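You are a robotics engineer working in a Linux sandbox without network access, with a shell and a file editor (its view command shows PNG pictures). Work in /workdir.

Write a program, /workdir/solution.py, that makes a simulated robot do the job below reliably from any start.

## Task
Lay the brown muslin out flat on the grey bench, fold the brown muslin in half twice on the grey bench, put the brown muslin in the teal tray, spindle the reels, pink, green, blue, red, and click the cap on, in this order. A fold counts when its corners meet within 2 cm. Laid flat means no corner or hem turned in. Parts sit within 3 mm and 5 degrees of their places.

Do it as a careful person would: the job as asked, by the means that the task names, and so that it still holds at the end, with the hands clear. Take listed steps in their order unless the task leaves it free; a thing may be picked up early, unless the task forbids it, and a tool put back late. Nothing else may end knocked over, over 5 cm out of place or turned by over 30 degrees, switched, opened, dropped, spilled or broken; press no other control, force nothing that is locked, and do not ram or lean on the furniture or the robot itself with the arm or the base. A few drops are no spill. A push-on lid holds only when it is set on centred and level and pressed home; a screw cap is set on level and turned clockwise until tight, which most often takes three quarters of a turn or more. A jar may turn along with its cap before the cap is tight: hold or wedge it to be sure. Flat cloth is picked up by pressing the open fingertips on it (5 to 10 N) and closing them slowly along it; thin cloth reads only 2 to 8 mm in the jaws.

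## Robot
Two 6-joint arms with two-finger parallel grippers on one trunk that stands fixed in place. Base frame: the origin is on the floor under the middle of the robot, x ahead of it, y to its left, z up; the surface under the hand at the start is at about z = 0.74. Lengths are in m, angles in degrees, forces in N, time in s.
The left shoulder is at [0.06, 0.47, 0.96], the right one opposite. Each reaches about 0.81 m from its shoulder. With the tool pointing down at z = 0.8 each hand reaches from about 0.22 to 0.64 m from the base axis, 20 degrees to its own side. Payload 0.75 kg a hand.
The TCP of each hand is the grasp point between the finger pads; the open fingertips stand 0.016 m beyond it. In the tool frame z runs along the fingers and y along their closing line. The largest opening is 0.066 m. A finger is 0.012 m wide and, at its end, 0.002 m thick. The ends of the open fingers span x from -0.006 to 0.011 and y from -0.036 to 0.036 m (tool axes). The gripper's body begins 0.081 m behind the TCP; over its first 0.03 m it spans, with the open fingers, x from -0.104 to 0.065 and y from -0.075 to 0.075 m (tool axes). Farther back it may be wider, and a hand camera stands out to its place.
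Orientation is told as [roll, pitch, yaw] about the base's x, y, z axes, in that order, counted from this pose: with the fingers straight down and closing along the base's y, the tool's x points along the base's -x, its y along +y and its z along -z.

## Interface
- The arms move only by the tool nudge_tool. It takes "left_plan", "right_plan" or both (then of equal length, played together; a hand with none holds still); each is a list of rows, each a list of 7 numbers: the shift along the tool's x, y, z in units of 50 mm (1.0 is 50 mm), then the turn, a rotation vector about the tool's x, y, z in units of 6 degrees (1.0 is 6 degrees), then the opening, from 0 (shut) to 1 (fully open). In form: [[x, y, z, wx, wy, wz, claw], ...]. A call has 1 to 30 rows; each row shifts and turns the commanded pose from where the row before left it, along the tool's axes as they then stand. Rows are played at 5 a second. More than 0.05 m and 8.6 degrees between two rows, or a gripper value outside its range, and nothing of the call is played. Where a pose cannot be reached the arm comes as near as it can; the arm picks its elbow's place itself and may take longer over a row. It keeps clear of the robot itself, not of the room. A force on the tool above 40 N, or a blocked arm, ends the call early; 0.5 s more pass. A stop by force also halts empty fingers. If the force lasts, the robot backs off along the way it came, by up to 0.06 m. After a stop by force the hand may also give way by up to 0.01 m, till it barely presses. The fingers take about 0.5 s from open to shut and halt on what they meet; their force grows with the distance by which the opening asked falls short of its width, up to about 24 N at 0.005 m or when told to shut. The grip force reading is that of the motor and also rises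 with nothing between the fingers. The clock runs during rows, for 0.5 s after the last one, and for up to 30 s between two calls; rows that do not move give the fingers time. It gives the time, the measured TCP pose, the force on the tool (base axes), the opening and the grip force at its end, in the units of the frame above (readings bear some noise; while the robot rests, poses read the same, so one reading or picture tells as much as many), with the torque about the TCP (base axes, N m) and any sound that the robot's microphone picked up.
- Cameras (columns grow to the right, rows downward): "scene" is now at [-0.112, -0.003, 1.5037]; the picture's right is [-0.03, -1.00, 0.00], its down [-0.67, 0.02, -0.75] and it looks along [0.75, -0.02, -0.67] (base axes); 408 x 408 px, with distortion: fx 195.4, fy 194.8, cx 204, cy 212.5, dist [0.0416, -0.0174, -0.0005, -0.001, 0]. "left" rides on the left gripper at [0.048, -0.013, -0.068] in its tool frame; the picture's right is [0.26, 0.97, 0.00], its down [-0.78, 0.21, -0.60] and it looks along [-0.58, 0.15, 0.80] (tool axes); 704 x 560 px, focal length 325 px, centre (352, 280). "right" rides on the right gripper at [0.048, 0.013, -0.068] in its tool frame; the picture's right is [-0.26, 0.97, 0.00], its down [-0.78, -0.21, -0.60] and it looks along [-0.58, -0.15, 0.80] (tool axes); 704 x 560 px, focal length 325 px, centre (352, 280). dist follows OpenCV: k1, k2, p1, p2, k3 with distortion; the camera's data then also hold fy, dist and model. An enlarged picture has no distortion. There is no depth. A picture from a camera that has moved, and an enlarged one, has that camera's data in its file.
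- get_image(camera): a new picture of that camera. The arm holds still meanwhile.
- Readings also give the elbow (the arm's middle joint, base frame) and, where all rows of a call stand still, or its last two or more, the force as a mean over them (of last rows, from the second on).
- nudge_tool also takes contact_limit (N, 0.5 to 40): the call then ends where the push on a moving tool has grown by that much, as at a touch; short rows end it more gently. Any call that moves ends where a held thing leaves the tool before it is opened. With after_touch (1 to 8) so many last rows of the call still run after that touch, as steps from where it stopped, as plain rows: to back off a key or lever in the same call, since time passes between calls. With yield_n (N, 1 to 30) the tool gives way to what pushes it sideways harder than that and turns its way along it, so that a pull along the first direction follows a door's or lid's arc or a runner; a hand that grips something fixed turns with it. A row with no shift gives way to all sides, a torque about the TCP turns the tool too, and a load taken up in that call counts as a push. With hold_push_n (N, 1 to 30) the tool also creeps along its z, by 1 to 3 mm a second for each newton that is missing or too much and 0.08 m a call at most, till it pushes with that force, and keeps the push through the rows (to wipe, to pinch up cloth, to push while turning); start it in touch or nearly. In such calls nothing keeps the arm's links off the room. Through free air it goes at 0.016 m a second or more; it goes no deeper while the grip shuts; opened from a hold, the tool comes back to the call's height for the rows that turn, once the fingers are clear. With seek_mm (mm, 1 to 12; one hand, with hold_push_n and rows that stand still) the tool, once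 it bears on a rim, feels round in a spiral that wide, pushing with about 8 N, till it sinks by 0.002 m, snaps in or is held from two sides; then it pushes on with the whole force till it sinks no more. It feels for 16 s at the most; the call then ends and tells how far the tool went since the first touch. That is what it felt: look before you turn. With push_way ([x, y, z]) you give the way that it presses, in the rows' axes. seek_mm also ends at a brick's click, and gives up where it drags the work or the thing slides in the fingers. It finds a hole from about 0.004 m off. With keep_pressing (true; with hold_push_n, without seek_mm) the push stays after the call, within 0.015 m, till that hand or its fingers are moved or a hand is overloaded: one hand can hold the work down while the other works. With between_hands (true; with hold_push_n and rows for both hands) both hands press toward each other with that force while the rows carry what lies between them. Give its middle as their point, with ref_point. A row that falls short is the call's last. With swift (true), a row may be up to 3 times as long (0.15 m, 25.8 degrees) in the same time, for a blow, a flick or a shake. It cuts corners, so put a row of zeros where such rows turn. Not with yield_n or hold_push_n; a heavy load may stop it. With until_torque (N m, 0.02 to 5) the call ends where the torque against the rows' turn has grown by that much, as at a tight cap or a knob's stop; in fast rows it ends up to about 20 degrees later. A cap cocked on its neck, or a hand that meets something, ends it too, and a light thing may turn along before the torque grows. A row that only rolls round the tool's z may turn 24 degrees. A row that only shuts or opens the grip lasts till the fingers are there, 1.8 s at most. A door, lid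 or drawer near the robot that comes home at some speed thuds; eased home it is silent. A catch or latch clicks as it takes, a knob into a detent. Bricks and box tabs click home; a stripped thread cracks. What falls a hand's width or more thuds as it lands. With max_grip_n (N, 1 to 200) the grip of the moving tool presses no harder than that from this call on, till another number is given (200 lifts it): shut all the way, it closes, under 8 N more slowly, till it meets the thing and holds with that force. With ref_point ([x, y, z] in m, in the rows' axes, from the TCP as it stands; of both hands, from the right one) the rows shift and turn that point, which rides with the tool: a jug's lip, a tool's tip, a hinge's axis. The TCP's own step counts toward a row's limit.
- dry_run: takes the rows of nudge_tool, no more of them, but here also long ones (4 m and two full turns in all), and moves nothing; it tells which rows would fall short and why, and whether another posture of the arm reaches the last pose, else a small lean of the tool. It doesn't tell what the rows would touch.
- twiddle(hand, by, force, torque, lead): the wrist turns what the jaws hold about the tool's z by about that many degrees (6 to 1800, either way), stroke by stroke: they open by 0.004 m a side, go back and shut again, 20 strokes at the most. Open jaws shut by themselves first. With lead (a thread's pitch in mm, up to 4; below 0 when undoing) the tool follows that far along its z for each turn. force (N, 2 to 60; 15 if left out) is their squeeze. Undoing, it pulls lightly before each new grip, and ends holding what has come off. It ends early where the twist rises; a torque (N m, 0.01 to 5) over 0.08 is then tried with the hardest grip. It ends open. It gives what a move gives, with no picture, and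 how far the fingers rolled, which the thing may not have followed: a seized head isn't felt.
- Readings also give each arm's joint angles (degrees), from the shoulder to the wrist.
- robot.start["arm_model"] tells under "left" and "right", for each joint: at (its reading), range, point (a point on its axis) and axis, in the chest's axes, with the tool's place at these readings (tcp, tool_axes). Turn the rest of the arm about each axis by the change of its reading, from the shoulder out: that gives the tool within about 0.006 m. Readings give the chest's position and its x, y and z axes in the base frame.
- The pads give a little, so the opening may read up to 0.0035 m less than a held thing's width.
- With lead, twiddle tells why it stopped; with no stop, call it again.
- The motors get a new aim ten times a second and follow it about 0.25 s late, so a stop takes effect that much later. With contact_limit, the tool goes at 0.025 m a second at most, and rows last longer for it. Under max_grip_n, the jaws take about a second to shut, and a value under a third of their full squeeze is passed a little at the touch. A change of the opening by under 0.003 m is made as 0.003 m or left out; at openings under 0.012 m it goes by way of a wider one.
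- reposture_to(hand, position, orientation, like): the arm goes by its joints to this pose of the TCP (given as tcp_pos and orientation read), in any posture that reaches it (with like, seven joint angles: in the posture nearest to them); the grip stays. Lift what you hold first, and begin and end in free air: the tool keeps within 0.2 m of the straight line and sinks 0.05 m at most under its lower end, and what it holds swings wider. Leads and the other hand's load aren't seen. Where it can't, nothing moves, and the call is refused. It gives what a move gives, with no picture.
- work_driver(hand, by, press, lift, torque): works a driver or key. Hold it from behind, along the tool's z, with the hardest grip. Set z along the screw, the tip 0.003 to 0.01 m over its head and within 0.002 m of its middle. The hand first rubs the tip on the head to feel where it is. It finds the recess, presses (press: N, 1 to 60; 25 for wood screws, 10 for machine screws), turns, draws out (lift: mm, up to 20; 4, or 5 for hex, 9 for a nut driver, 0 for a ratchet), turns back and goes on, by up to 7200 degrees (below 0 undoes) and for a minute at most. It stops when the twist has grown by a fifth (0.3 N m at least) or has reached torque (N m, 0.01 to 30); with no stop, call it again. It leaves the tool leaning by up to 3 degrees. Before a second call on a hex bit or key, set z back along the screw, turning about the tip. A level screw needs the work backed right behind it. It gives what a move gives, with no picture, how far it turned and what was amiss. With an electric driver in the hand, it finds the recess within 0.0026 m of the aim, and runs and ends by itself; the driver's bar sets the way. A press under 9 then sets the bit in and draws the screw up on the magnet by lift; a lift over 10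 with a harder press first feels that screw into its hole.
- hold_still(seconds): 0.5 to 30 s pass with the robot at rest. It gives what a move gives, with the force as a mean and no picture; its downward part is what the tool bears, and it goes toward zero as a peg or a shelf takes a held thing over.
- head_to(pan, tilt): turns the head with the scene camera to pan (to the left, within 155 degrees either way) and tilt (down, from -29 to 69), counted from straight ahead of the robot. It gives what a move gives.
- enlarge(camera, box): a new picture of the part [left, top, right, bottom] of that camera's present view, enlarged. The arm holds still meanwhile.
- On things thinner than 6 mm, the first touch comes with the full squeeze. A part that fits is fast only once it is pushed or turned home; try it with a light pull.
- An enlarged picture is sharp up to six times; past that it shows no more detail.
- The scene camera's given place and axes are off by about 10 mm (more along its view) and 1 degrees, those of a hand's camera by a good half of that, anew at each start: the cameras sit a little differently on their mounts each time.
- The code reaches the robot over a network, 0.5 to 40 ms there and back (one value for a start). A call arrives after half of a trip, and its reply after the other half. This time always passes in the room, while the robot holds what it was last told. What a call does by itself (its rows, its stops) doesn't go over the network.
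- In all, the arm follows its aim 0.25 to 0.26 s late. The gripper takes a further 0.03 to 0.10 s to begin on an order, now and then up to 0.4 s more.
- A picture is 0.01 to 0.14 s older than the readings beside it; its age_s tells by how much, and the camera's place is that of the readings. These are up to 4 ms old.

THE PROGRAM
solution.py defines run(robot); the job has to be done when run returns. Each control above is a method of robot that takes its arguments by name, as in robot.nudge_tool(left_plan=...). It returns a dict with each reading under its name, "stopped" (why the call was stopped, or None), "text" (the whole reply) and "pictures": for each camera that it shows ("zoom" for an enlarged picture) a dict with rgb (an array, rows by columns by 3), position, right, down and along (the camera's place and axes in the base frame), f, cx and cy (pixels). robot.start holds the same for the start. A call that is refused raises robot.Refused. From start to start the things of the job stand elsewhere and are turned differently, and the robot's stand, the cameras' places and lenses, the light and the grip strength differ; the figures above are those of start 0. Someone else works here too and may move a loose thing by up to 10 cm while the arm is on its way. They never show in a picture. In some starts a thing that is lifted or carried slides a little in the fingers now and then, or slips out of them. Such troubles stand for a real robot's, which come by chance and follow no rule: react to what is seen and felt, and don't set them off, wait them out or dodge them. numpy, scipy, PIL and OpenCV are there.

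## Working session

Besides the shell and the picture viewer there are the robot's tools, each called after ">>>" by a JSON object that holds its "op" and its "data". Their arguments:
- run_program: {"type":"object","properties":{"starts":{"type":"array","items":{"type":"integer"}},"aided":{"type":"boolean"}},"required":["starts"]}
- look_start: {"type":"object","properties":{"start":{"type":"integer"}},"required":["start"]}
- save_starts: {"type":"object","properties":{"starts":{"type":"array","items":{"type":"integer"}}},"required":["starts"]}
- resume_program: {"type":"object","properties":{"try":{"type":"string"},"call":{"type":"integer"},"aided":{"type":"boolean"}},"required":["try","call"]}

Start 0 reads:
time_s: 0.0
left_tcp_pos: [0.3501, 0.0325, 0.9622]
left_orientation: [1.0, 0.6, -0.3]
left_contact_force: [-0.1, 0.2, 0.3]
left_torque: [-0.01, -0.02, 0.0]
left_opening: 0.0659
left_grip_force: 0.2
left_joint angles: [56.5, 37.2, 0.0, 53.0, 0.0, 91.0, 56.1]
left_elbow: [0.186, 0.279, 1.1628]
right_tcp_pos: [0.316, -0.3485, 1.0207]
right_orientation: [-0.3, 0.7, 0.1]
right_contact_force: [1.1, -0.3, 0.3]
right_torque: [0.0, 0.01, 0.02]
right_opening: 0.0659
right_grip_force: 0.2
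right_joint angles: [25.3, -13.2, 0.0, 111.9, 0.1, 82.1, 25.1]
right_elbow: [0.051, -0.474, 1.2661]
chest position: [0.0, 0.0, 0.96]
chest axes: [[1.0, 0.0, 0.0], [0.0, 1.0, 0.0], [0.0, 0.0, 1.0]]
head pan, tilt: [-1.8, 41.7]
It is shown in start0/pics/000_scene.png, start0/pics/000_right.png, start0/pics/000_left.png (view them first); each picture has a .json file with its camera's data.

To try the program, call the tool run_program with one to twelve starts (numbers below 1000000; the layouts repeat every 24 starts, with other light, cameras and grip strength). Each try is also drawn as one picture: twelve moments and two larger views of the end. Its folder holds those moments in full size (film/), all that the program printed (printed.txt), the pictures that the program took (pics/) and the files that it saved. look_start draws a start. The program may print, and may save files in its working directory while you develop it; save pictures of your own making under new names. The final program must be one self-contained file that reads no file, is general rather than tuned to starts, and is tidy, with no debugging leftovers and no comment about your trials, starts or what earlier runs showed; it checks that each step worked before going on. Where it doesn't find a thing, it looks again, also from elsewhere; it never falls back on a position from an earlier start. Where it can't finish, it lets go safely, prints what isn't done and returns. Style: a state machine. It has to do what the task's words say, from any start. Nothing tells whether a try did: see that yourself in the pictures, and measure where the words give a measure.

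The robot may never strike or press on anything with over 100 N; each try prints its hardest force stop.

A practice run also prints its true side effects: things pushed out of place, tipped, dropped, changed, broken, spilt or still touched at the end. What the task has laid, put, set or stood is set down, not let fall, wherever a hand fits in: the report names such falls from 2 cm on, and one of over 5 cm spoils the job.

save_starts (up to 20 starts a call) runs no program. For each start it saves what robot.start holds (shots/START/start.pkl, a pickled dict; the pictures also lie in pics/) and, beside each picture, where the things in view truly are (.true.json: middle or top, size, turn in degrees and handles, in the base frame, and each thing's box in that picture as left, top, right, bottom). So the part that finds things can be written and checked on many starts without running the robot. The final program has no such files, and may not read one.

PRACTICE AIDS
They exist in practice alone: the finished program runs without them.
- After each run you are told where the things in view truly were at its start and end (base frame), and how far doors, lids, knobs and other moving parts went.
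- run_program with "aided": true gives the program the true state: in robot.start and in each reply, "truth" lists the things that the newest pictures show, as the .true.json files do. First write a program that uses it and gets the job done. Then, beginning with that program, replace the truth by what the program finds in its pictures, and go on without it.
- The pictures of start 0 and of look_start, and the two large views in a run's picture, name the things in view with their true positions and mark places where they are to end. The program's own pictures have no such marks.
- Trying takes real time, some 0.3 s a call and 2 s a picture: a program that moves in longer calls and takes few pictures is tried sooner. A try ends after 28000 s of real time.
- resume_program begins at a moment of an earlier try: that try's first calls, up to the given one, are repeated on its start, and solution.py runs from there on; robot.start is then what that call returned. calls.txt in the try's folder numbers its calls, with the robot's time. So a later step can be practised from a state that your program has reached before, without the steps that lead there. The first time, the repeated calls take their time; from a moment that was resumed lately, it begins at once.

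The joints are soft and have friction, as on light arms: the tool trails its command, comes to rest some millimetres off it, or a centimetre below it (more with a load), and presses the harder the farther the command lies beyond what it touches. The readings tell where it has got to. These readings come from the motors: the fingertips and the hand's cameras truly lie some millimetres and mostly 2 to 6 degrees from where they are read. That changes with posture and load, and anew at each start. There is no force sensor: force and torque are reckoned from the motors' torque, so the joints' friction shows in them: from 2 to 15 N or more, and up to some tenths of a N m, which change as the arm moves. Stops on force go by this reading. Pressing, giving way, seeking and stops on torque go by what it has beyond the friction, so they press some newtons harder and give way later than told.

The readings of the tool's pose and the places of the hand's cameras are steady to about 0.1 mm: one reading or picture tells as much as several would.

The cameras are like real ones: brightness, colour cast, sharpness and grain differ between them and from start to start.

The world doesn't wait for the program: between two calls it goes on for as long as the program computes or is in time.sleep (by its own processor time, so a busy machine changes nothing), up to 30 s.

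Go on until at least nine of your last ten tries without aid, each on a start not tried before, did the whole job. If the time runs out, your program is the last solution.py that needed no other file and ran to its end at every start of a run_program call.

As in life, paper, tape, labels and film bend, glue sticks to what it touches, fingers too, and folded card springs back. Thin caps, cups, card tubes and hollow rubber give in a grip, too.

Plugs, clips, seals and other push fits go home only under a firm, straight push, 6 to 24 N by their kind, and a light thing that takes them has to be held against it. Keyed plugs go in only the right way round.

```bash
cd /workdir; ls -laR . | head -50; cat start0/pics/*.json; nproc; free -g; python3 -c "import sys, numpy, scipy, cv2; print(sys.version, numpy.__version__, scipy.__version__, cv2.__version__)"
```

```text
.:
total 16
drwxr-xr-x  4 agent agent 4096 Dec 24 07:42 .
drwxr-xr-x 22 root  root  4096 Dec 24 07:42 ..
drwxr-xr-x  2 agent agent 4096 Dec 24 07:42 pics
drwxr-xr-x  3 agent agent 4096 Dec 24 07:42 start0

./pics:
total 8
drwxr-xr-x 2 agent agent 4096 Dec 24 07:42 .
drwxr-xr-x 4 agent agent 4096 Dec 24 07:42 ..

./start0:
total 12
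drwxr-xr-x 3 agent agent 4096 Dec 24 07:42 .
drwxr-xr-x 4 agent agent 4096 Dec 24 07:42 ..
drwxr-xr-x 2 agent agent 4096 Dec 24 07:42 pics

./start0/pics:
total 1204
drwxr-xr-x 2 agent agent   4096 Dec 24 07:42 .
drwxr-xr-x 3 agent agent   4096 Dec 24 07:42 ..
-rw-r--r-- 1 agent agent    198 Jan  1  1970 000_left.json
-rw-r--r-- 1 agent agent 462085 Jan  1  1970 000_left.png
-rw-r--r-- 1 agent agent    200 Jan  1  1970 000_right.json
-rw-r--r-- 1 agent agent 532677 Jan  1  1970 000_right.png
-rw-r--r-- 1 agent agent    277 Jan  1  1970 000_scene.json
-rw-r--r-- 1 agent agent 210521 Jan  1  1970 000_scene.png
{"position": [0.3038, 0.0188, 1.0307], "right": [-0.2514, 0.9677, 0.0176], "down": [0.7821, 0.1923, 0.5926], "along": [0.5702, 0.1629, -0.8052], "f": 324.6, "cx": 352.0, "cy": 280.0, "age_s": 0.014}{"position": [0.2706, -0.3353, 1.0894], "right": [0.2534, 0.9673, -0.008], "down": [0.7832, -0.2002, 0.5886], "along": [0.5678, -0.1554, -0.8083], "f": 324.6, "cx": 352.0, "cy": 280.0, "age_s": 0.014}{"position": [-0.112, -0.003, 1.5037], "right": [-0.0318, -0.9995, 0.0], "down": [-0.6652, 0.0212, -0.7464], "along": [0.746, -0.0237, -0.6655], "f": 195.4, "cx": 204.0, "cy": 212.5, "fy": 194.8, "dist": [0.0416, -0.0174, -0.0005, -0.001, 0], "model": "radial", "age_s": 0.032}2
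               total        used        free      shared  buff/cache   available
Mem:               3           0           3           0           0           3
Swap:              0           0           0
3.13.15 (main, Aug  5 2026, 12:25:43) [GCC 15.3.0] 2.3.5 1.16.1 4.12.0
```

View /workdir/start0/pics/000_scene.png

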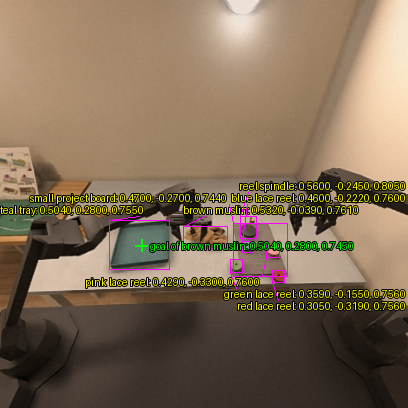

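View /workdir/start0/pics/000_left.png

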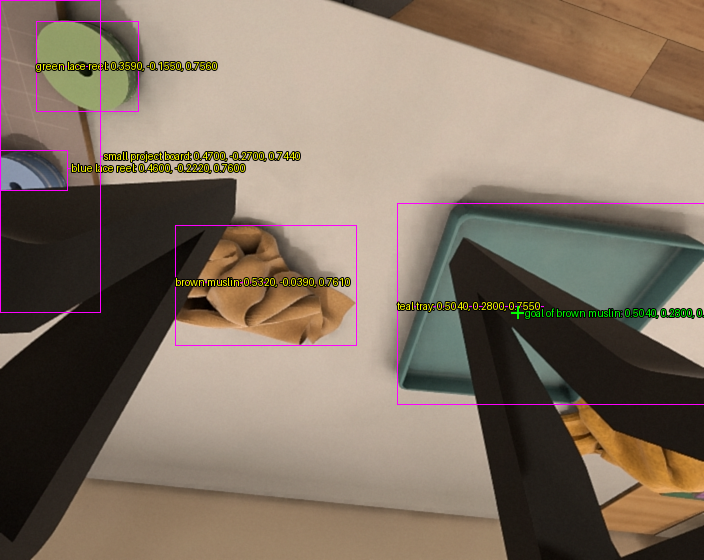

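View /workdir/start0/pics/000_right.png

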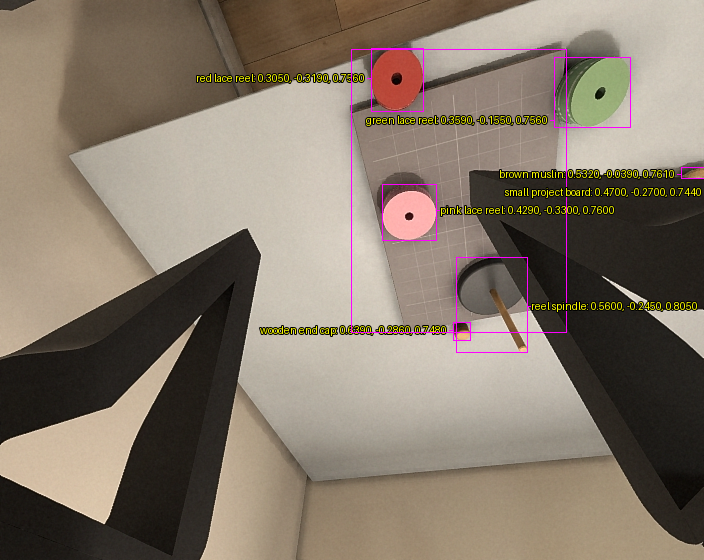

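>>> {"op": "save_starts", "data": {"starts": [0,1,2,3,4,5,6,7,8,9,10,11,12,13,14,15,16,17,18,19]}}

```text
shots/0: start.pkl, pics/000_scene.true.json, pics/000_right.true.json, pics/000_left.true.json
shots/1: start.pkl, pics/000_scene.true.json, pics/000_right.true.json, pics/000_left.true.json
shots/2: start.pkl, pics/000_scene.true.json, pics/000_right.true.json, pics/000_left.true.json
shots/3: start.pkl, pics/000_scene.true.json, pics/000_right.true.json, pics/000_left.true.json
shots/4: start.pkl, pics/000_scene.true.json, pics/000_right.true.json, pics/000_left.true.json
shots/5: start.pkl, pics/000_scene.true.json, pics/000_right.true.json, pics/000_left.true.json
shots/6: start.pkl, pics/000_scene.true.json, pics/000_right.true.json, pics/000_left.true.json
shots/7: start.pkl, pics/000_scene.true.json, pics/000_right.true.json, pics/000_left.true.json
shots/8: start.pkl, pics/000_scene.true.json, pics/000_right.true.json, pics/000_left.true.json
shots/9: start.pkl, pics/000_scene.true.json, pics/000_right.true.json, pics/000_left.true.json
shots/10: start.pkl, pics/000_scene.true.json, pics/000_right.true.json, pics/000_left.true.json
shots/11: start.pkl, pics/000_scene.true.json, pics/000_right.true.json, pics/000_left.true.json
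shots/12: start.pkl, pics/000_scene.true.json, pics/000_right.true.json, pics/000_left.true.json
shots/13: start.pkl, pics/000_scene.true.json, pics/000_right.true.json, pics/000_left.true.json
shots/14: start.pkl, pics/000_scene.true.json, pics/000_right.true.json, pics/000_left.true.json
shots/15: start.pkl, pics/000_scene.true.json, pics/000_right.true.json, pics/000_left.true.json
shots/16: start.pkl, pics/000_scene.true.json, pics/000_right.true.json, pics/000_left.true.json
shots/17: start.pkl, pics/000_scene.true.json, pics/000_right.true.json, pics/000_left.true.json
shots/18: start.pkl, pics/000_scene.true.json, pics/000_right.true.json, pics/000_left.true.json
shots/19: start.pkl, pics/000_scene.true.json, pics/000_right.true.json, pics/000_left.true.json
```

>>> {"op": "save_starts", "data": {"starts": [20,21,22,23]}}

```text
shots/20: start.pkl, pics/000_scene.true.json, pics/000_right.true.json, pics/000_left.true.json
shots/21: start.pkl, pics/000_scene.true.json, pics/000_right.true.json, pics/000_left.true.json
shots/22: start.pkl, pics/000_scene.true.json, pics/000_right.true.json, pics/000_left.true.json
shots/23: start.pkl, pics/000_scene.true.json, pics/000_right.true.json, pics/000_left.true.json
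```

```bash
cd /workdir; ls shots/0 shots/0/pics; cat shots/0/pics/*.true.json; python3 -c "
import pickle
d=pickle.load(open('shots/0/start.pkl','rb'))
for k,v in d.items():
    if k=='pictures':
        for c,p in v.items(): print(c,{a:(b if a!='rgb' else b.shape) for a,b in p.items()})
    else: print(k,':',v)
"
```

```text
shots/0:
pics
start.pkl

shots/0/pics:
000_left.json
000_left.png
000_left.true.json
000_right.json
000_right.png
000_right.true.json
000_scene.json
000_scene.png
000_scene.true.json
{"time_s": 0.0, "things": [{"name": "brown muslin", "centre": [0.532, -0.039, 0.761], "corners": [[0.465, -0.104, 0.747], [0.537, -0.135, 0.744], [0.596, 0.055, 0.744], [0.536, 0.086, 0.741]], "top_z": 0.809, "own_corners": [[0.489, -0.046, 0.741], [0.537, -0.135, 0.744], [0.537, 0.036, 0.764], [0.536, 0.086, 0.741]], "lies_open": 0.18, "box": [175, 225, 356, 345]}, {"name": "grey bench", "top": [0.68, 0.035, 0.74], "size": [1.4, 0.78], "yaw": -90.0}, {"name": "tray", "top": [0.504, 0.28, 0.745], "size": [0.24, 0.24], "yaw": -84.0}, {"name": "pink lace reel", "centre": [0.429, -0.33, 0.76], "size": [0.056, 0.056, 0.022], "yaw": 25.0, "tilt": 0, "foot_top_z": [0.749, 0.771]}, {"name": "green lace reel", "centre": [0.359, -0.155, 0.756], "size": [0.052, 0.052, 0.022], "yaw": -7.0, "tilt": 12, "foot_top_z": [0.739, 0.773], "box": [36, 21, 138, 111]}, {"name": "blue lace reel", "centre": [0.46, -0.222, 0.76], "size": [0.048, 0.048, 0.022], "yaw": -90.0, "tilt": 0, "foot_top_z": [0.749, 0.771], "box": [0, 150, 67, 190]}, {"name": "red lace reel", "centre": [0.305, -0.319, 0.756], "size": [0.044, 0.044, 0.022], "yaw": -143.0, "tilt": 15, "foot_top_z": [0.738, 0.775]}, {"name": "wooden end cap", "centre": [0.639, -0.286, 0.748], "size": [0.022, 0.022, 0.017], "yaw": 97.0, "tilt":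 0, "foot_top_z": [0.74, 0.757]}, {"name": "small project board", "centre": [0.47, -0.27, 0.744], "size": [0.19, 0.3, 0.009], "yaw": -90.0, "tilt": 0, "foot_top_z": [0.74, 0.749], "box": [0, 0, 100, 312]}, {"name": "teal tray", "centre": [0.504, 0.28, 0.755], "size": [0.25, 0.25, 0.03], "yaw": -84.0, "tilt": 0, "foot_top_z": [0.74, 0.77], "box": [397, 203, 704, 404]}, {"name": "reel spindle", "centre": [0.56, -0.245, 0.805], "size": [0.084, 0.084, 0.112], "yaw": -90.0, "tilt": 0, "foot_top_z": [0.749, 0.861]}]}{"time_s": 0.0, "things": [{"name": "brown muslin", "centre": [0.532, -0.039, 0.761], "corners": [[0.465, -0.104, 0.747], [0.537, -0.135, 0.744], [0.596, 0.055, 0.744], [0.536, 0.086, 0.741]], "top_z": 0.809, "own_corners": [[0.489, -0.046, 0.741], [0.537, -0.135, 0.744], [0.537, 0.036, 0.764], [0.536, 0.086, 0.741]], "lies_open": 0.18, "box": [681, 167, 704, 178]}, {"name": "grey bench", "top": [0.68, 0.035, 0.74], "size": [1.4, 0.78], "yaw": -90.0}, {"name": "tray", "top": [0.504, 0.28, 0.745], "size": [0.24, 0.24], "yaw": -84.0}, {"name": "pink lace reel", "centre": [0.429, -0.33, 0.76], "size": [0.056, 0.056, 0.022], "yaw": 25.0, "tilt": 0, "foot_top_z": [0.749, 0.771], "box": [382, 184, 436, 240]}, {"name": "green lace reel", "centre": [0.359, -0.155, 0.756], "size": [0.052, 0.052, 0.022], "yaw": -7.0, "tilt": 12, "foot_top_z": [0.739, 0.773], "box": [554, 57, 630, 127]}, {"name": "blue lace reel", "centre": [0.46, -0.222, 0.76], "size": [0.048, 0.048, 0.022], "yaw": -90.0, "tilt": 0, "foot_top_z": [0.749, 0.771]}, {"name": "red lace reel", "centre": [0.305, -0.319, 0.756], "size": [0.044, 0.044, 0.022], "yaw": -143.0, "tilt": 15, "foot_top_z": [0.738, 0.775], "box": [371, 48, 423, 111]}, {"name": "wooden end cap", "centre": [0.639, -0.286, 0.748], "size": [0.022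, 0.022, 0.017], "yaw": 97.0, "tilt": 0, "foot_top_z": [0.74, 0.757], "box": [453, 322, 470, 340]}, {"name": "small project board", "centre": [0.47, -0.27, 0.744], "size": [0.19, 0.3, 0.009], "yaw": -90.0, "tilt": 0, "foot_top_z": [0.74, 0.749], "box": [351, 49, 566, 332]}, {"name": "teal tray", "centre": [0.504, 0.28, 0.755], "size": [0.25, 0.25, 0.03], "yaw": -84.0, "tilt": 0, "foot_top_z": [0.74, 0.77]}, {"name": "reel spindle", "centre": [0.56, -0.245, 0.805], "size": [0.084, 0.084, 0.112], "yaw": -90.0, "tilt": 0, "foot_top_z": [0.749, 0.861], "box": [456, 257, 527, 352]}]}{"time_s": 0.0, "things": [{"name": "brown muslin", "centre": [0.532, -0.039, 0.761], "corners": [[0.465, -0.104, 0.747], [0.537, -0.135, 0.744], [0.596, 0.055, 0.744], [0.536, 0.086, 0.741]], "top_z": 0.809, "own_corners": [[0.489, -0.046, 0.741], [0.537, -0.135, 0.744], [0.537, 0.036, 0.764], [0.536, 0.086, 0.741]], "lies_open": 0.18, "box": [183, 226, 227, 248]}, {"name": "grey bench", "top": [0.68, 0.035, 0.74], "size": [1.4, 0.78], "yaw": -90.0}, {"name": "tray", "top": [0.504, 0.28, 0.745], "size": [0.24, 0.24], "yaw": -84.0}, {"name": "pink lace reel", "centre": [0.429, -0.33, 0.76], "size": [0.056, 0.056, 0.022], "yaw": 25.0, "tilt": 0, "foot_top_z": [0.749, 0.771], "box": [266, 245, 279, 257]}, {"name": "green lace reel", "centre": [0.359, -0.155, 0.756], "size": [0.052, 0.052, 0.022], "yaw": -7.0, "tilt": 12, "foot_top_z": [0.739, 0.773], "box": [230, 259, 242, 272]}, {"name": "blue lace reel", "centre": [0.46, -0.222, 0.76], "size": [0.048, 0.048, 0.022], "yaw": -90.0, "tilt": 0, "foot_top_z": [0.749, 0.771], "box": [242, 241, 253, 252]}, {"name": "red lace reel", "centre": [0.305, -0.319, 0.756], "size": [0.044, 0.044, 0.022], "yaw": -143.0, "tilt": 15, "foot_top_z": [0.738, 0.775], "box":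 [272, 270, 284, 282]}, {"name": "wooden end cap", "centre": [0.639, -0.286, 0.748], "size": [0.022, 0.022, 0.017], "yaw": 97.0, "tilt": 0, "foot_top_z": [0.74, 0.757]}, {"name": "small project board", "centre": [0.47, -0.27, 0.744], "size": [0.19, 0.3, 0.009], "yaw": -90.0, "tilt": 0, "foot_top_z": [0.74, 0.749], "box": [233, 223, 287, 276]}, {"name": "teal tray", "centre": [0.504, 0.28, 0.755], "size": [0.25, 0.25, 0.03], "yaw": -84.0, "tilt": 0, "foot_top_z": [0.74, 0.77], "box": [109, 220, 169, 269]}, {"name": "reel spindle", "centre": [0.56, -0.245, 0.805], "size": [0.084, 0.084, 0.112], "yaw": -90.0, "tilt": 0, "foot_top_z": [0.749, 0.861], "box": [240, 216, 256, 238]}]}stopped : None
text : time_s: 0.0
left_tcp_pos: [0.3501, 0.0325, 0.9622]
left_orientation: [1.0, 0.6, -0.3]
left_contact_force: [-0.1, 0.2, 0.3]
left_torque: [-0.01, -0.02, 0.0]
left_opening: 0.0659
left_grip_force: 0.2
left_joint angles: [56.5, 37.2, 0.0, 53.0, 0.0, 91.0, 56.1]
left_elbow: [0.186, 0.279, 1.1628]
right_tcp_pos: [0.316, -0.3485, 1.0207]
right_orientation: [-0.3, 0.7, 0.1]
right_contact_force: [1.1, -0.3, 0.3]
right_torque: [0.0, 0.01, 0.02]
right_opening: 0.0659
right_grip_force: 0.2
right_joint angles: [25.3, -13.2, 0.0, 111.9, 0.1, 82.1, 25.1]
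right_elbow: [0.051, -0.474, 1.2661]
chest position: [0.0, 0.0, 0.96]
chest axes: [[1.0, 0.0, 0.0], [0.0, 1.0, 0.0], [0.0, 0.0, 1.0]]
head pan, tilt: [-1.8, 41.7]
time_s : 0.0
left_tcp_pos : [0.3501, 0.0325, 0.9622]
left_orientation : [1.0, 0.6, -0.3]
left_contact_force : [-0.1, 0.2, 0.3]
left_torque : [-0.01, -0.02, 0.0]
left_opening : 0.0659
left_grip_force : 0.2
left_joint angles : [56.5, 37.2, 0.0, 53.0, 0.0, 91.0, 56.1]
left_elbow : [0.186, 0.279, 1.1628]
right_tcp_pos : [0.316, -0.3485, 1.0207]
right_orientation : [-0.3, 0.7, 0.1]
right_contact_force : [1.1, -0.3, 0.3]
right_torque : [0.0, 0.01, 0.02]
right_opening : 0.0659
right_grip_force : 0.2
right_joint angles : [25.3, -13.2, 0.0, 111.9, 0.1, 82.1, 25.1]
right_elbow : [0.051, -0.474, 1.2661]
chest position : [0.0, 0.0, 0.96]
chest axes : [[1.0, 0.0, 0.0], [0.0, 1.0, 0.0], [0.0, 0.0, 1.0]]
head pan, tilt : [-1.8, 41.7]
scene {'position': array([-0.112 , -0.003 ,  1.5037]), 'right': array([-0.0318, -0.9995,  0.    ]), 'down': array([-0.6652,  0.0212, -0.7464]), 'along': array([ 0.746 , -0.0237, -0.6655]), 'f': 195.4, 'cx': 204.0, 'cy': 212.5, 'fy': 194.8, 'dist': array([ 0.0416, -0.0174, -0.0005, -0.001 ,  0.    ]), 'model': 'radial', 'age_s': 0.032, 'rgb': (408, 408, 3)}
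right {'position': array([ 0.2706, -0.3353,  1.0894]), 'right': array([ 0.2534,  0.9673, -0.008 ]), 'down': array([ 0.7832, -0.2002,  0.5886]), 'along': array([ 0.5678, -0.1554, -0.8083]), 'f': 324.6, 'cx': 352.0, 'cy': 280.0, 'age_s': 0.014, 'rgb': (560, 704, 3)}
left {'position': array([0.3038, 0.0188, 1.0307]), 'right': array([-0.2514,  0.9677,  0.0176]), 'down': array([0.7821, 0.1923, 0.5926]), 'along': array([ 0.5702,  0.1629, -0.8052]), 'f': 324.6, 'cx': 352.0, 'cy': 280.0, 'age_s': 0.014, 'rgb': (560, 704, 3)}
arm_model : {'left': {'at': [56.47, 37.19, 0.0, 53.0, -0.01, 90.95, 56.11], 'range': [[-175.0, 175.0], [-104.0, 70.0], [0.0, 0.0], [2.0, 178.0], [-175.0, 175.0], [-105.0, 126.0], [-175.0, 175.0]], 'point': [[0.06, 0.47, -0.0481], [0.06, 0.47, 0.0], [0.06, 0.47, 0.0], [0.1864, 0.2793, 0.203], [0.2968, 0.1126, 0.2023], [0.3521, 0.0292, 0.202], [0.3509, 0.031, 0.0973]], 'axis': [[0.0, 0.0, -1.0], [0.8336, 0.5523, 0.0], [0.0, 0.0, 0.0], [0.8336, 0.5523, 0.0], [-0.5523, 0.8336, 0.0033], [0.8336, 0.5523, 0.0002], [0.0109, -0.0168, 0.9998]], 'slides': [False, False, False, False, False, False, False], 'tcp': [0.35, 0.0326, 0.0023], 'tool_axes': [[-0.9999, 0.0054, 0.0102], [0.0056, 0.9998, 0.0167], [-0.0101, 0.0168, -0.9998]]}, 'right': {'at': [25.31, -13.19, 0.0, 111.89, 0.1, 82.12, 25.14], 'range': [[-175.0, 175.0], [-104.0, 70.0], [0.0, 0.0], [2.0, 178.0], [-175.0, 175.0], [-105.0, 126.0], [-175.0, 175.0]], 'point': [[0.06, -0.47, -0.048], [0.06, -0.47, 0.0], [0.06, -0.47, 0.0], [0.0505, -0.4745, 0.3057], [0.2292, -0.39, 0.2754], [0.3186, -0.3477, 0.2603], [0.3172, -0.3482, 0.1556]], 'axis': [[0.0, 0.0, 1.0], [-0.4276, 0.904, 0.0], [0.0, 0.0, 0.0], [-0.4276, 0.904, 0.0], [0.8936, 0.4226, -0.1511], [-0.4273, 0.9041, 0.0016], [-0.0135, -0.0045, -0.9999]], 'slides':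 [False, False, False, False, False, False, False], 'tcp': [0.316, -0.3486, 0.0606], 'tool_axes': [[-0.9999, -0.002, 0.0127], [-0.0021, 1.0, -0.0045], [-0.0127, -0.0045, -0.9999]]}}
```

```bash
cd /workdir; cat > /tmp/summ.py <<'E'
import json,glob,pickle
for s in range(24):
    th={}
    for c in ['scene','left','right']:
        for t in json.load(open(f'shots/{s}/pics/000_{c}.true.json'))['things']:
            th[t['name']]=t
    d=pickle.load(open(f'shots/{s}/start.pkl','rb'))
    print('==',s,'L',d['left_tcp_pos'],'R',d['right_tcp_pos'],d['head pan, tilt'],d['chest position'])
    for n,t in th.items():
        if 'own_corners' in t: print('  ',n,t['centre'],t['top_z'],t['lies_open'])
        else: print('  ',n,t.get('centre',t.get('top')),t['size'],t['yaw'],t.get('tilt',''))
E
python3 /tmp/summ.py | head -150
```

```text
== 0 L [0.3501, 0.0325, 0.9622] R [0.316, -0.3485, 1.0207] [-1.8, 41.7] [0.0, 0.0, 0.96]
   brown muslin [0.532, -0.039, 0.761] 0.809 0.18
   grey bench [0.68, 0.035, 0.74] [1.4, 0.78] -90.0 
   tray [0.504, 0.28, 0.745] [0.24, 0.24] -84.0 
   pink lace reel [0.429, -0.33, 0.76] [0.056, 0.056, 0.022] 25.0 0
   green lace reel [0.359, -0.155, 0.756] [0.052, 0.052, 0.022] -7.0 12
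   blue lace reel [0.46, -0.222, 0.76] [0.048, 0.048, 0.022] -90.0 0
   red lace reel [0.305, -0.319, 0.756] [0.044, 0.044, 0.022] -143.0 15
   wooden end cap [0.639, -0.286, 0.748] [0.022, 0.022, 0.017] 97.0 0
   small project board [0.47, -0.27, 0.744] [0.19, 0.3, 0.009] -90.0 0
   teal tray [0.504, 0.28, 0.755] [0.25, 0.25, 0.03] -84.0 0
   reel spindle [0.56, -0.245, 0.805] [0.084, 0.084, 0.112] -90.0 0
== 1 L [0.3513, 0.0238, 0.9863] R [0.3937, -0.3621, 0.986] [-1.2, 46.4] [-0.0002, -0.0001, 0.96]
   brown muslin [0.48, 0.016, 0.76] 0.805 0.2
   grey bench [0.68, 0.035, 0.74] [1.4, 0.78] -90.0 
   tray [0.506, 0.293, 0.745] [0.24, 0.24] -91.0 
   pink lace reel [0.473, -0.341, 0.76] [0.056, 0.056, 0.022] 76.0 0
   green lace reel [0.354, -0.195, 0.76] [0.052, 0.052, 0.022] -47.0 0
   blue lace reel [0.304, -0.316, 0.756] [0.048, 0.048, 0.022] -174.0 14
   red lace reel [0.383, -0.383, 0.756] [0.044, 0.044, 0.022] 93.0 14
   wooden end cap [0.519, -0.163, 0.751] [0.022, 0.022, 0.017] 178.0 87
   small project board [0.47, -0.27, 0.744] [0.19, 0.3, 0.009] -90.0 0
   reel spindle [0.56, -0.245, 0.805] [0.084, 0.084, 0.112] -90.0 0
   teal tray [0.506, 0.293, 0.755] [0.25, 0.25, 0.03] -91.0 0
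== 2 L [0.3514, -0.0013, 0.9621] R [0.3291, -0.258, 1.0719] [-6.9, 43.8] [0.0, 0.0002, 0.96]
   brown muslin [0.5, 0.065, 0.762] 0.807 0.21
   grey bench [0.63, 0.085, 0.74] [1.4, 0.78] -90.0 
   tray [0.396, 0.291, 0.745] [0.24, 0.24] -95.0 
   pink lace reel [0.44, -0.332, 0.757] [0.056, 0.056, 0.022] -127.0 12
   green lace reel [0.287, -0.113, 0.757] [0.052, 0.052, 0.022] -53.0 15
   blue lace reel [0.394, -0.2, 0.76] [0.048, 0.048, 0.022] -176.0 0
   red lace reel [0.303, -0.245, 0.76] [0.044, 0.044, 0.022] 113.0 0
   wooden end cap [0.625, -0.27, 0.751] [0.022, 0.022, 0.017] -59.0 92
   small project board [0.42, -0.22, 0.744] [0.19, 0.3, 0.009] -90.0 0
   reel spindle [0.51, -0.195, 0.805] [0.084, 0.084, 0.112] -90.0 0
   teal tray [0.396, 0.291, 0.755] [0.25, 0.25, 0.03] -95.0 0
== 3 L [0.3515, 0.0127, 0.9617] R [0.3103, -0.3199, 1.0333] [-6.9, 54.9] [0.0001, 0.0001, 0.96]
   brown muslin [0.53, 0.102, 0.764] 0.81 0.19
   tray [0.429, 0.311, 0.745] [0.24, 0.24] -101.0 
   pink lace reel [0.403, -0.218, 0.76] [0.056, 0.056, 0.022] -4.0 0
   green lace reel [0.301, -0.189, 0.76] [0.052, 0.052, 0.022] -166.0 0
   blue lace reel [0.389, -0.111, 0.757] [0.048, 0.048, 0.022] -77.0 15
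   red lace reel [0.415, -0.324, 0.757] [0.044, 0.044, 0.022] 7.0 19
   wooden end cap [0.52, -0.285, 0.757] [0.022, 0.022, 0.017] -90.0 0
   small project board [0.42, -0.22, 0.744] [0.19, 0.3, 0.009] -90.0 0
   reel spindle [0.51, -0.195, 0.805] [0.084, 0.084, 0.112] -90.0 0
   teal tray [0.429, 0.311, 0.755] [0.25, 0.25, 0.03] -101.0 0
== 4 L [0.3516, -0.0008, 0.9619] R [0.3692, -0.3407, 1.0396] [0.2, 55.0] [0.0001, -0.0, 0.9601]
   brown muslin [0.516, -0.039, 0.762] 0.806 0.19
   grey bench [0.68, 0.035, 0.74] [1.4, 0.78] -90.0 
   tray [0.472, 0.279, 0.745] [0.24, 0.24] -68.0 
   pink lace reel [0.507, -0.347, 0.76] [0.056, 0.056, 0.022] 81.0 0
   green lace reel [0.311, -0.229, 0.758] [0.052, 0.052, 0.022] -123.0 16
   blue lace reel [0.453, -0.206, 0.76] [0.048, 0.048, 0.022] -100.0 0
   red lace reel [0.422, -0.308, 0.76] [0.044, 0.044, 0.022] -35.0 0
   wooden end cap [0.588, -0.315, 0.757] [0.022, 0.022, 0.017] -99.0 0
   small project board [0.47, -0.27, 0.744] [0.19, 0.3, 0.009] -90.0 0
   reel spindle [0.56, -0.245, 0.805] [0.084, 0.084, 0.112] -90.0 0
   teal tray [0.472, 0.279, 0.755] [0.25, 0.25, 0.03] -68.0 0
== 5 L [0.3476, 0.054, 0.9863] R [0.3835, -0.3619, 1.0881] [-9.1, 44.4] [-0.0001, -0.0002, 0.9598]
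   brown muslin [0.541, 0.033, 0.766] 0.809 0.18
   tray [0.406, 0.294, 0.745] [0.24, 0.24] -93.0 
   pink lace reel [0.419, -0.328, 0.757] [0.056, 0.056, 0.022] -125.0 13
   green lace reel [0.293, -0.109, 0.756] [0.052, 0.052, 0.022] -21.0 13
   blue lace reel [0.497, -0.281, 0.76] [0.048, 0.048, 0.022] -89.0 0
   red lace reel [0.326, -0.219, 0.76] [0.044, 0.044, 0.022] 47.0 0
   wooden end cap [0.431, -0.112, 0.751] [0.022, 0.022, 0.017] -144.0 87
   teal tray [0.406, 0.294, 0.755] [0.25, 0.25, 0.03] -93.0 0
   small project board [0.42, -0.22, 0.744] [0.19, 0.3, 0.009] -90.0 0
   reel spindle [0.51, -0.195, 0.805] [0.084, 0.084, 0.112] -90.0 0
== 6 L [0.2865, 0.0317, 1.0486] R [0.3872, -0.3475, 1.0232] [0.6, 52.7] [0.0001, 0.0, 0.9601]
   brown muslin [0.471, -0.005, 0.76] 0.804 0.23
   grey bench [0.68, 0.035, 0.74] [1.4, 0.78] -90.0 
   tray [0.457, 0.343, 0.745] [0.24, 0.24] -86.0 
   pink lace reel [0.308, -0.251, 0.757] [0.056, 0.056, 0.022] -164.0 14
   green lace reel [0.35, -0.157, 0.756] [0.052, 0.052, 0.022] -19.0 12
   blue lace reel [0.469, -0.185, 0.76] [0.048, 0.048, 0.022] 165.0 0
   red lace reel [0.4, -0.252, 0.76] [0.044, 0.044, 0.022] 3.0 0
   wooden end cap [0.396, -0.362, 0.757] [0.022, 0.022, 0.017] -49.0 0
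   small project board [0.47, -0.27, 0.744] [0.19, 0.3, 0.009] -90.0 0
   reel spindle [0.56, -0.245, 0.805] [0.084, 0.084, 0.112] -90.0 0
== 7 L [0.2879, -0.0095, 1.0326] R [0.4138, -0.3491, 1.0173] [-3.5, 43.1] [0.0, -0.0001, 0.96]
   brown muslin [0.558, -0.026, 0.764] 0.814 0.18
   grey bench [0.68, 0.035, 0.74] [1.4, 0.78] -90.0 
   tray [0.477, 0.278, 0.745] [0.24, 0.24] -99.0 
   pink lace reel [0.453, -0.347, 0.76] [0.056, 0.056, 0.022] 80.0 0
   green lace reel [0.328, -0.155, 0.756] [0.052, 0.052, 0.022] -33.0 12
   blue lace reel [0.612, -0.324, 0.76] [0.048, 0.048, 0.022] 91.0 0
   red lace reel [0.31, -0.372, 0.757] [0.044, 0.044, 0.022] 111.0 17
   wooden end cap [0.449, -0.158, 0.748] [0.022, 0.022, 0.017] -96.0 0
   small project board [0.47, -0.27, 0.744] [0.19, 0.3, 0.009] -90.0 0
   reel spindle [0.56, -0.245, 0.805] [0.084, 0.084, 0.112] -90.0 0
   teal tray [0.477, 0.278, 0.755] [0.25, 0.25, 0.03] -99.0 0
== 8 L [0.351, -0.0001, 0.9619] R [0.3224, -0.3081, 1.006] [-3.7, 53.2] [0.0001, 0.0002, 0.9601]
   brown muslin [0.5, 0.088, 0.761] 0.805 0.19
   grey bench [0.63, 0.085, 0.74] [1.4, 0.78] -90.0 
   tray [0.391, 0.362, 0.745] [0.24, 0.24] -84.0 
   pink lace reel [0.415, -0.268, 0.76] [0.056, 0.056, 0.022] -90.0 0
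   green lace reel [0.316, -0.11, 0.757] [0.052, 0.052, 0.022] -166.0 14
   blue lace reel [0.402, -0.182, 0.76] [0.048, 0.048, 0.022] 150.0 0
   red lace reel [0.319, -0.295, 0.76] [0.044, 0.044, 0.022] -139.0 0
   wooden end cap [0.381, -0.333, 0.748] [0.022, 0.022, 0.017] -90.0 0
   small project board [0.42, -0.22, 0.744] [0.19, 0.3, 0.009] -90.0 0
   reel spindle [0.51, -0.195, 0.805] [0.084, 0.084, 0.112] -90.0 0
   teal tray [0.391, 0.362, 0.755] [0.25, 0.25, 0.03] -84.0 0
== 9 L [0.3517, -0.0141, 0.9614] R [0.3957, -0.3787, 1.0481] [-8.9, 47.7] [-0.0001, -0.0001, 0.9598]
   brown muslin [0.5, 0.081, 0.765] 0.815 0.18
   grey bench [0.63, 0.085, 0.74] [1.4, 0.78] -90.0 
   tray [0.446, 0.307, 0.745] [0.24, 0.24] -97.0 
   pink lace reel [0.39, -0.307, 0.76] [0.056, 0.056, 0.022] -142.0 0
   green lace reel [0.288, -0.169, 0.76] [0.052, 0.052, 0.022] 26.0 0
   blue lace reel [0.41, -0.12, 0.759] [0.048, 0.048, 0.022] 139.0 21
   red lace reel [0.294, -0.285, 0.76] [0.044, 0.044, 0.022] -67.0 0
   wooden end cap [0.352, -0.226, 0.757] [0.022, 0.022, 0.017] 175.0 0
   small project board [0.42, -0.22, 0.744] [0.19, 0.3, 0.009] -90.0 0
   reel spindle [0.51, -0.195, 0.805] [0.084, 0.084, 0.112] -90.0 0
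   teal tray [0.446, 0.307, 0.755] [0.25, 0.25, 0.03] -97.0 0
== 10 L [0.2873, -0.0178, 0.9967] R [0.3975, -0.3602, 1.0596] [2.5, 53.6] [-0.0001, 0.0001, 0.9599]
   brown muslin [0.487, -0.021, 0.762] 0.812 0.18
   grey bench [0.68, 0.035, 0.74] [1.4, 0.78] -90.0 
   tray [0.443, 0.359, 0.745] [0.24, 0.24] -84.0 
   pink lace reel [0.483, -0.353, 0.76] [0.056, 0.056, 0.022] -169.0 0
   green lace reel [0.309, -0.229, 0.757] [0.052, 0.052, 0.022] -21.0 15
   blue lace reel [0.462, -0.165, 0.757] [0.048, 0.048, 0.022] -96.0 17
   red lace reel [0.38, -0.345, 0.76] [0.044, 0.044, 0.022] 31.0 0
   wooden end cap [0.405, -0.193, 0.757] [0.022, 0.022, 0.017] -166.0 0
   small project board [0.47, -0.27, 0.744] [0.19, 0.3, 0.009] -90.0 0
   reel spindle [0.56, -0.245, 0.805] [0.084, 0.084, 0.112] -90.0 0
== 11 L [0.3511, 0.0196, 0.9623] R [0.3723, -0.3859, 1.0265] [3.2, 58.9] [0.0001, -0.0002, 0.96]
   brown muslin [0.569, -0.014, 0.763] 0.808 0.18
   grey bench [0.68, 0.035, 0.74] [1.4, 0.78] -90.0 
   tray [0.429, 0.381, 0.745] [0.24, 0.24] -89.0 
   pink lace reel [0.501, -0.349, 0.76] [0.056, 0.056, 0.022] 86.0 0
   green lace reel [0.335, -0.231, 0.76] [0.052, 0.052, 0.022] -94.0 0
   blue lace reel [0.432, -0.204, 0.76] [0.048, 0.048, 0.022] 102.0 0
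   red lace reel [0.304, -0.31, 0.756] [0.044, 0.044, 0.022] -102.0 15
   wooden end cap [0.42, -0.271, 0.757] [0.022, 0.022, 0.017] 124.0 0
   small project board [0.47, -0.27, 0.744] [0.19, 0.3, 0.009] -90.0 0
   reel spindle [0.56, -0.245, 0.805] [0.084, 0.084, 0.112] -90.0 0
   teal tray [0.429, 0.381, 0.755] [0.25, 0.25, 0.03] -89.0 0
== 12 L [0.3477, 0.0555, 0.9625] R [0.4483, -0.3458, 1.0354] [-10.2, 43.6] [0.0, -0.0002, 0.96]
   brown muslin [0.494, 0.033, 0.765] 0.813 0.17
   grey bench [0.63, 0.085, 0.74] [1.4, 0.78] -90.0 
   tray [0.469, 0.299, 0.745] [0.24, 0.24] -88.0 
   pink lace reel [0.295, -0.105, 0.756] [0.056, 0.056, 0.022] 167.0 11
   green lace reel [0.37, -0.334, 0.756] [0.052, 0.052, 0.022] 179.0 12
   blue lace reel [0.344, -0.193, 0.76] [0.048, 0.048, 0.022] -66.0 0
   red lace reel [0.32, -0.268, 0.76] [0.044, 0.044, 0.022] -90.0 0
   wooden end cap [0.37, -0.09, 0.749] [0.022, 0.022, 0.017] -159.0 180
   small project board [0.42, -0.22, 0.744] [0.19, 0.3, 0.009] -90.0 0Exception ignored on flushing sys.stdout:
BrokenPipeError: [Errno 32] Broken pipe
```

```bash
cd /workdir; mkdir -p view; python3 -c "
from PIL import Image
W=Image.new('RGB',(408*4,408*3))
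for k in range(2):
  for i in range(12):
    W.paste(Image.open(f'shots/{i+12*k}/pics/000_scene.png').convert('RGB'),((i%4)*408,(i//4)*408))
  W.save(f'view/scenes{k}.png')
"
```

```text
(no output)
```

View /workdir/view/scenes0.png

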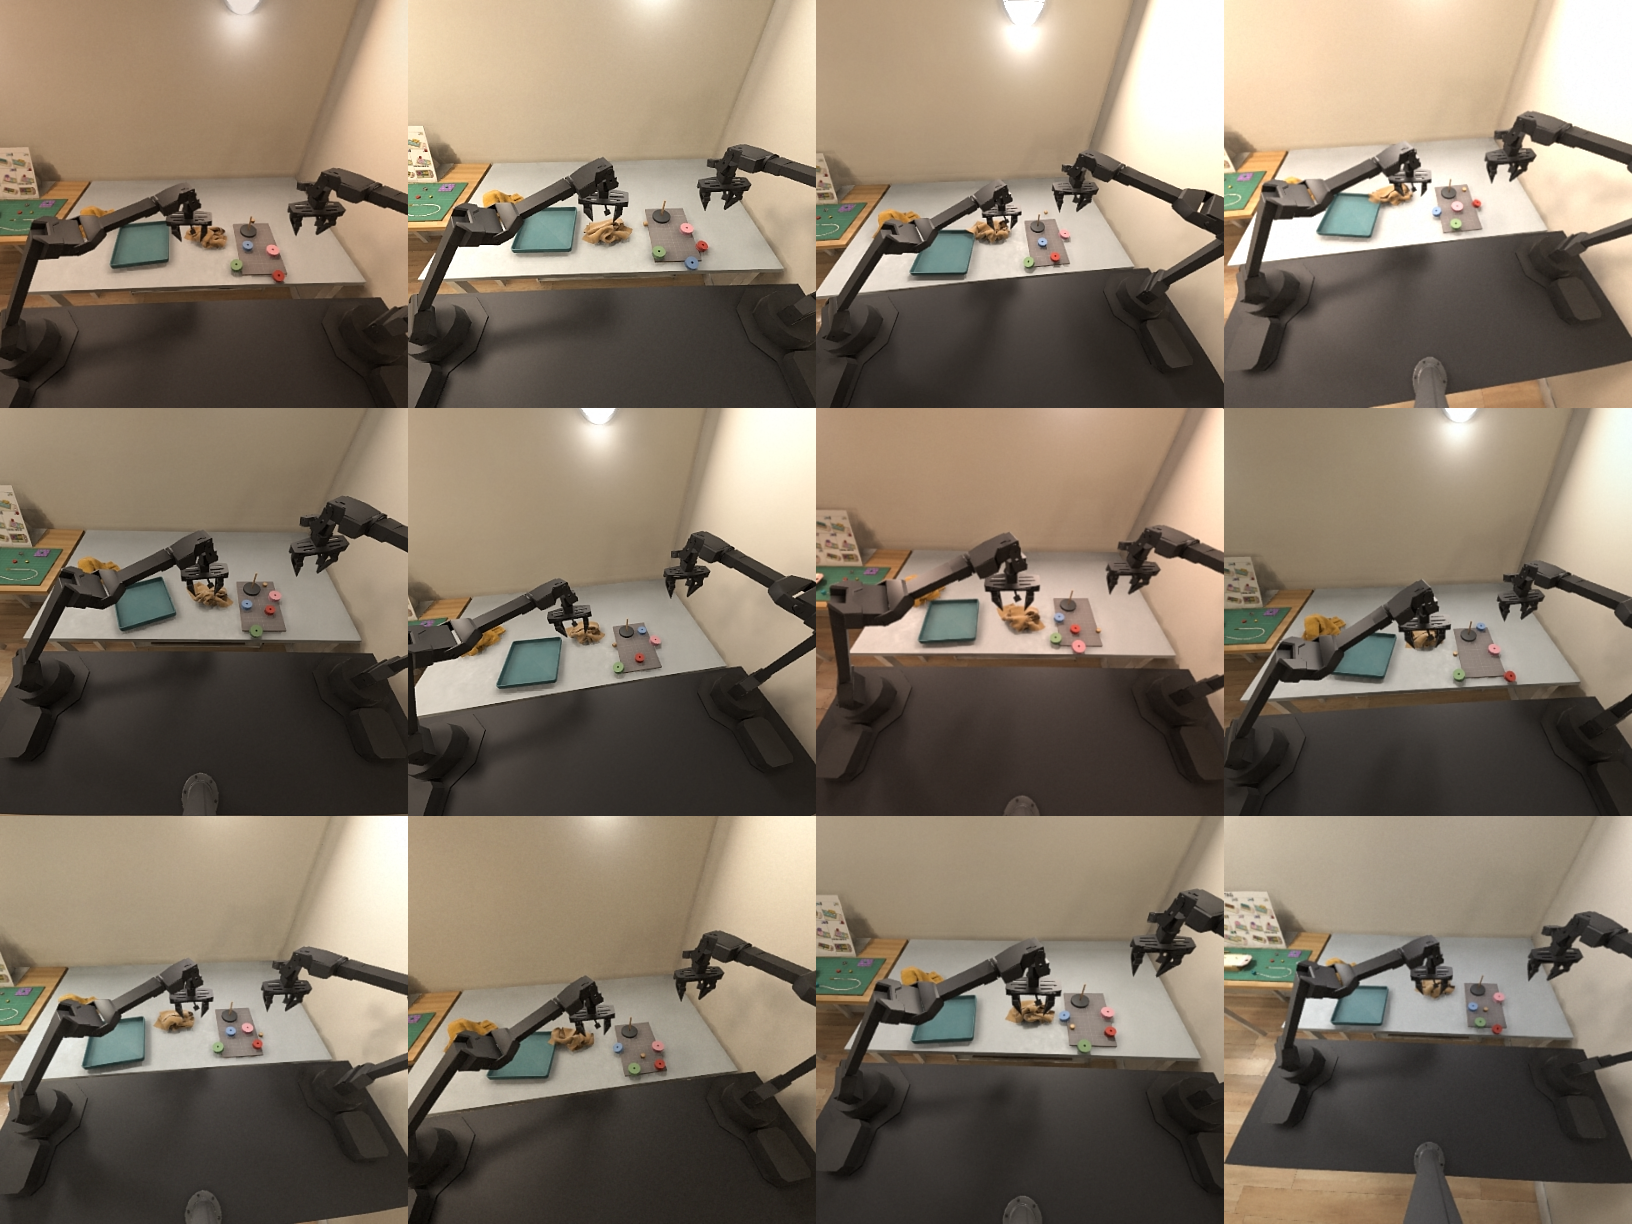

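```bash
cd /workdir; cat > /tmp/summ2.py <<'E'
import json,glob,pickle
names=set()
for s in range(24):
    th={}
    for c in ['scene','left','right']:
        for t in json.load(open(f'shots/{s}/pics/000_{c}.true.json'))['things']:
            th[t['name']]=t
    names|=set(th)
    g=lambda n:(th[n].get('centre',th[n].get('top'))[:2] if n in th else None)
    c=th.get('wooden end cap',{})
    print(s,'mus',g('brown muslin'),'tray',g('tray'),th['tray']['yaw'],'board',g('small project board'),'cap',c.get('centre'),c.get('tilt'),'reeltilt',[th[k+' lace reel']['tilt'] for k in ['pink','green','blue','red'] if k+' lace reel' in th])
print(names)
E
python3 /tmp/summ2.py
```

```text
0 mus [0.532, -0.039] tray [0.504, 0.28] -84.0 board [0.47, -0.27] cap [0.639, -0.286, 0.748] 0 reeltilt [0, 12, 0, 15]
1 mus [0.48, 0.016] tray [0.506, 0.293] -91.0 board [0.47, -0.27] cap [0.519, -0.163, 0.751] 87 reeltilt [0, 0, 14, 14]
2 mus [0.5, 0.065] tray [0.396, 0.291] -95.0 board [0.42, -0.22] cap [0.625, -0.27, 0.751] 92 reeltilt [12, 15, 0, 0]
3 mus [0.53, 0.102] tray [0.429, 0.311] -101.0 board [0.42, -0.22] cap [0.52, -0.285, 0.757] 0 reeltilt [0, 0, 15, 19]
4 mus [0.516, -0.039] tray [0.472, 0.279] -68.0 board [0.47, -0.27] cap [0.588, -0.315, 0.757] 0 reeltilt [0, 16, 0, 0]
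5 mus [0.541, 0.033] tray [0.406, 0.294] -93.0 board [0.42, -0.22] cap [0.431, -0.112, 0.751] 87 reeltilt [13, 13, 0, 0]
6 mus [0.471, -0.005] tray [0.457, 0.343] -86.0 board [0.47, -0.27] cap [0.396, -0.362, 0.757] 0 reeltilt [14, 12, 0, 0]
7 mus [0.558, -0.026] tray [0.477, 0.278] -99.0 board [0.47, -0.27] cap [0.449, -0.158, 0.748] 0 reeltilt [0, 12, 0, 17]
8 mus [0.5, 0.088] tray [0.391, 0.362] -84.0 board [0.42, -0.22] cap [0.381, -0.333, 0.748] 0 reeltilt [0, 14, 0, 0]
9 mus [0.5, 0.081] tray [0.446, 0.307] -97.0 board [0.42, -0.22] cap [0.352, -0.226, 0.757] 0 reeltilt [0, 0, 21, 0]
10 mus [0.487, -0.021] tray [0.443, 0.359] -84.0 board [0.47, -0.27] cap [0.405, -0.193, 0.757] 0 reeltilt [0, 15, 17, 0]
11 mus [0.569, -0.014] tray [0.429, 0.381] -89.0 board [0.47, -0.27] cap [0.42, -0.271, 0.757] 0 reeltilt [0, 0, 0, 15]
12 mus [0.494, 0.033] tray [0.469, 0.299] -88.0 board [0.42, -0.22] cap [0.37, -0.09, 0.749] 180 reeltilt [11, 12, 0, 0]
13 mus [0.556, 0.032] tray [0.516, 0.29] -95.0 board [0.47, -0.27] cap [0.486, -0.254, 0.757] 0 reeltilt [12, 0, 21, 17]
14 mus [0.536, 0.073] tray [0.434, 0.324] -90.0 board [0.47, -0.27] cap [0.47, -0.183, 0.757] 0 reeltilt [0, 13, 12, 22]
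15 mus [0.536, -0.04] tray [0.493, 0.272] -64.0 board [0.47, -0.27] cap [0.496, -0.16, 0.748] 0 reeltilt [14, 0, 0, 17]
16 mus [0.507, 0.04] tray [0.42, 0.323] -84.0 board [0.42, -0.22] cap [0.415, -0.243, 0.757] 0 reeltilt [12, 0, 13, 0]
17 mus [0.483, 0.081] tray [0.481, 0.286] -82.0 board [0.47, -0.27] cap [0.372, -0.3, 0.757] 0 reeltilt [0, 18, 12, 0]
18 mus [0.442, 0.028] tray [0.453, 0.354] -92.0 board [0.42, -0.22] cap [0.553, -0.289, 0.757] 0 reeltilt [11, 0, 0, 0]
19 mus [0.472, 0.108] tray [0.458, 0.297] -63.0 board [0.42, -0.22] cap [0.569, -0.278, 0.757] 0 reeltilt [19, 12, 0, 22]
20 mus [0.53, 0.101] tray [0.447, 0.331] -82.0 board [0.42, -0.22] cap [0.603, -0.273, 0.749] 180 reeltilt [0, 0, 15, 0]
21 mus [0.551, 0.023] tray [0.473, 0.298] -101.0 board [0.47, -0.27] cap [0.328, -0.179, 0.757] 0 reeltilt [12, 11, 20, 0]
22 mus [0.481, 0.001] tray [0.393, 0.35] -90.0 board [0.42, -0.22] cap None None reeltilt [0, 0, 20, 0]
23 mus [0.502, 0.093] tray [0.425, 0.282] -97.0 board [0.42, -0.22] cap [0.546, -0.276, 0.757] 0 reeltilt [0, 0, 0, 0]
{'red lace reel', 'teal tray', 'reel spindle', 'green lace reel', 'blue lace reel', 'tray', 'wooden end cap', 'pink lace reel', 'small project board', 'brown muslin', 'grey bench'}
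```

>>> {"op": "look_start", "data": {"start": 1}}

```text
time_s: 0.0
left_tcp_pos: [0.3513, 0.0238, 0.9863]
left_orientation: [0.8, 0.5, -0.4]
left_contact_force: [0.1, 0.0, -0.6]
left_torque: [-0.01, 0.0, 0.01]
left_opening: 0.066
left_grip_force: 0.0
left_joint angles: [56.9, 39.9, 0.0, 43.5, 0.0, 97.6, 56.5]
left_elbow: [0.19, 0.27, 1.1518]
right_tcp_pos: [0.3937, -0.3621, 0.986]
right_orientation: [-0.3, 0.7, 0.1]
right_contact_force: [0.5, 0.9, 0.1]
right_torque: [0.0, 0.02, 0.03]
right_opening: 0.066
right_grip_force: 0.0
right_joint angles: [18.0, 0.6, 0.0, 103.6, -0.1, 76.5, 17.8]
right_elbow: [0.1199, -0.4509, 1.259]
chest position: [-0.0002, -0.0001, 0.96]
chest axes: [[1.0, 0.0, 0.0], [0.0, 1.0, 0.0], [0.0, 0.0, 1.0]]
head pan, tilt: [-1.2, 46.4]
pictures: runs/003_start1/pics/000_scene.png, runs/003_start1/pics/000_right.png, runs/003_start1/pics/000_left.png
```

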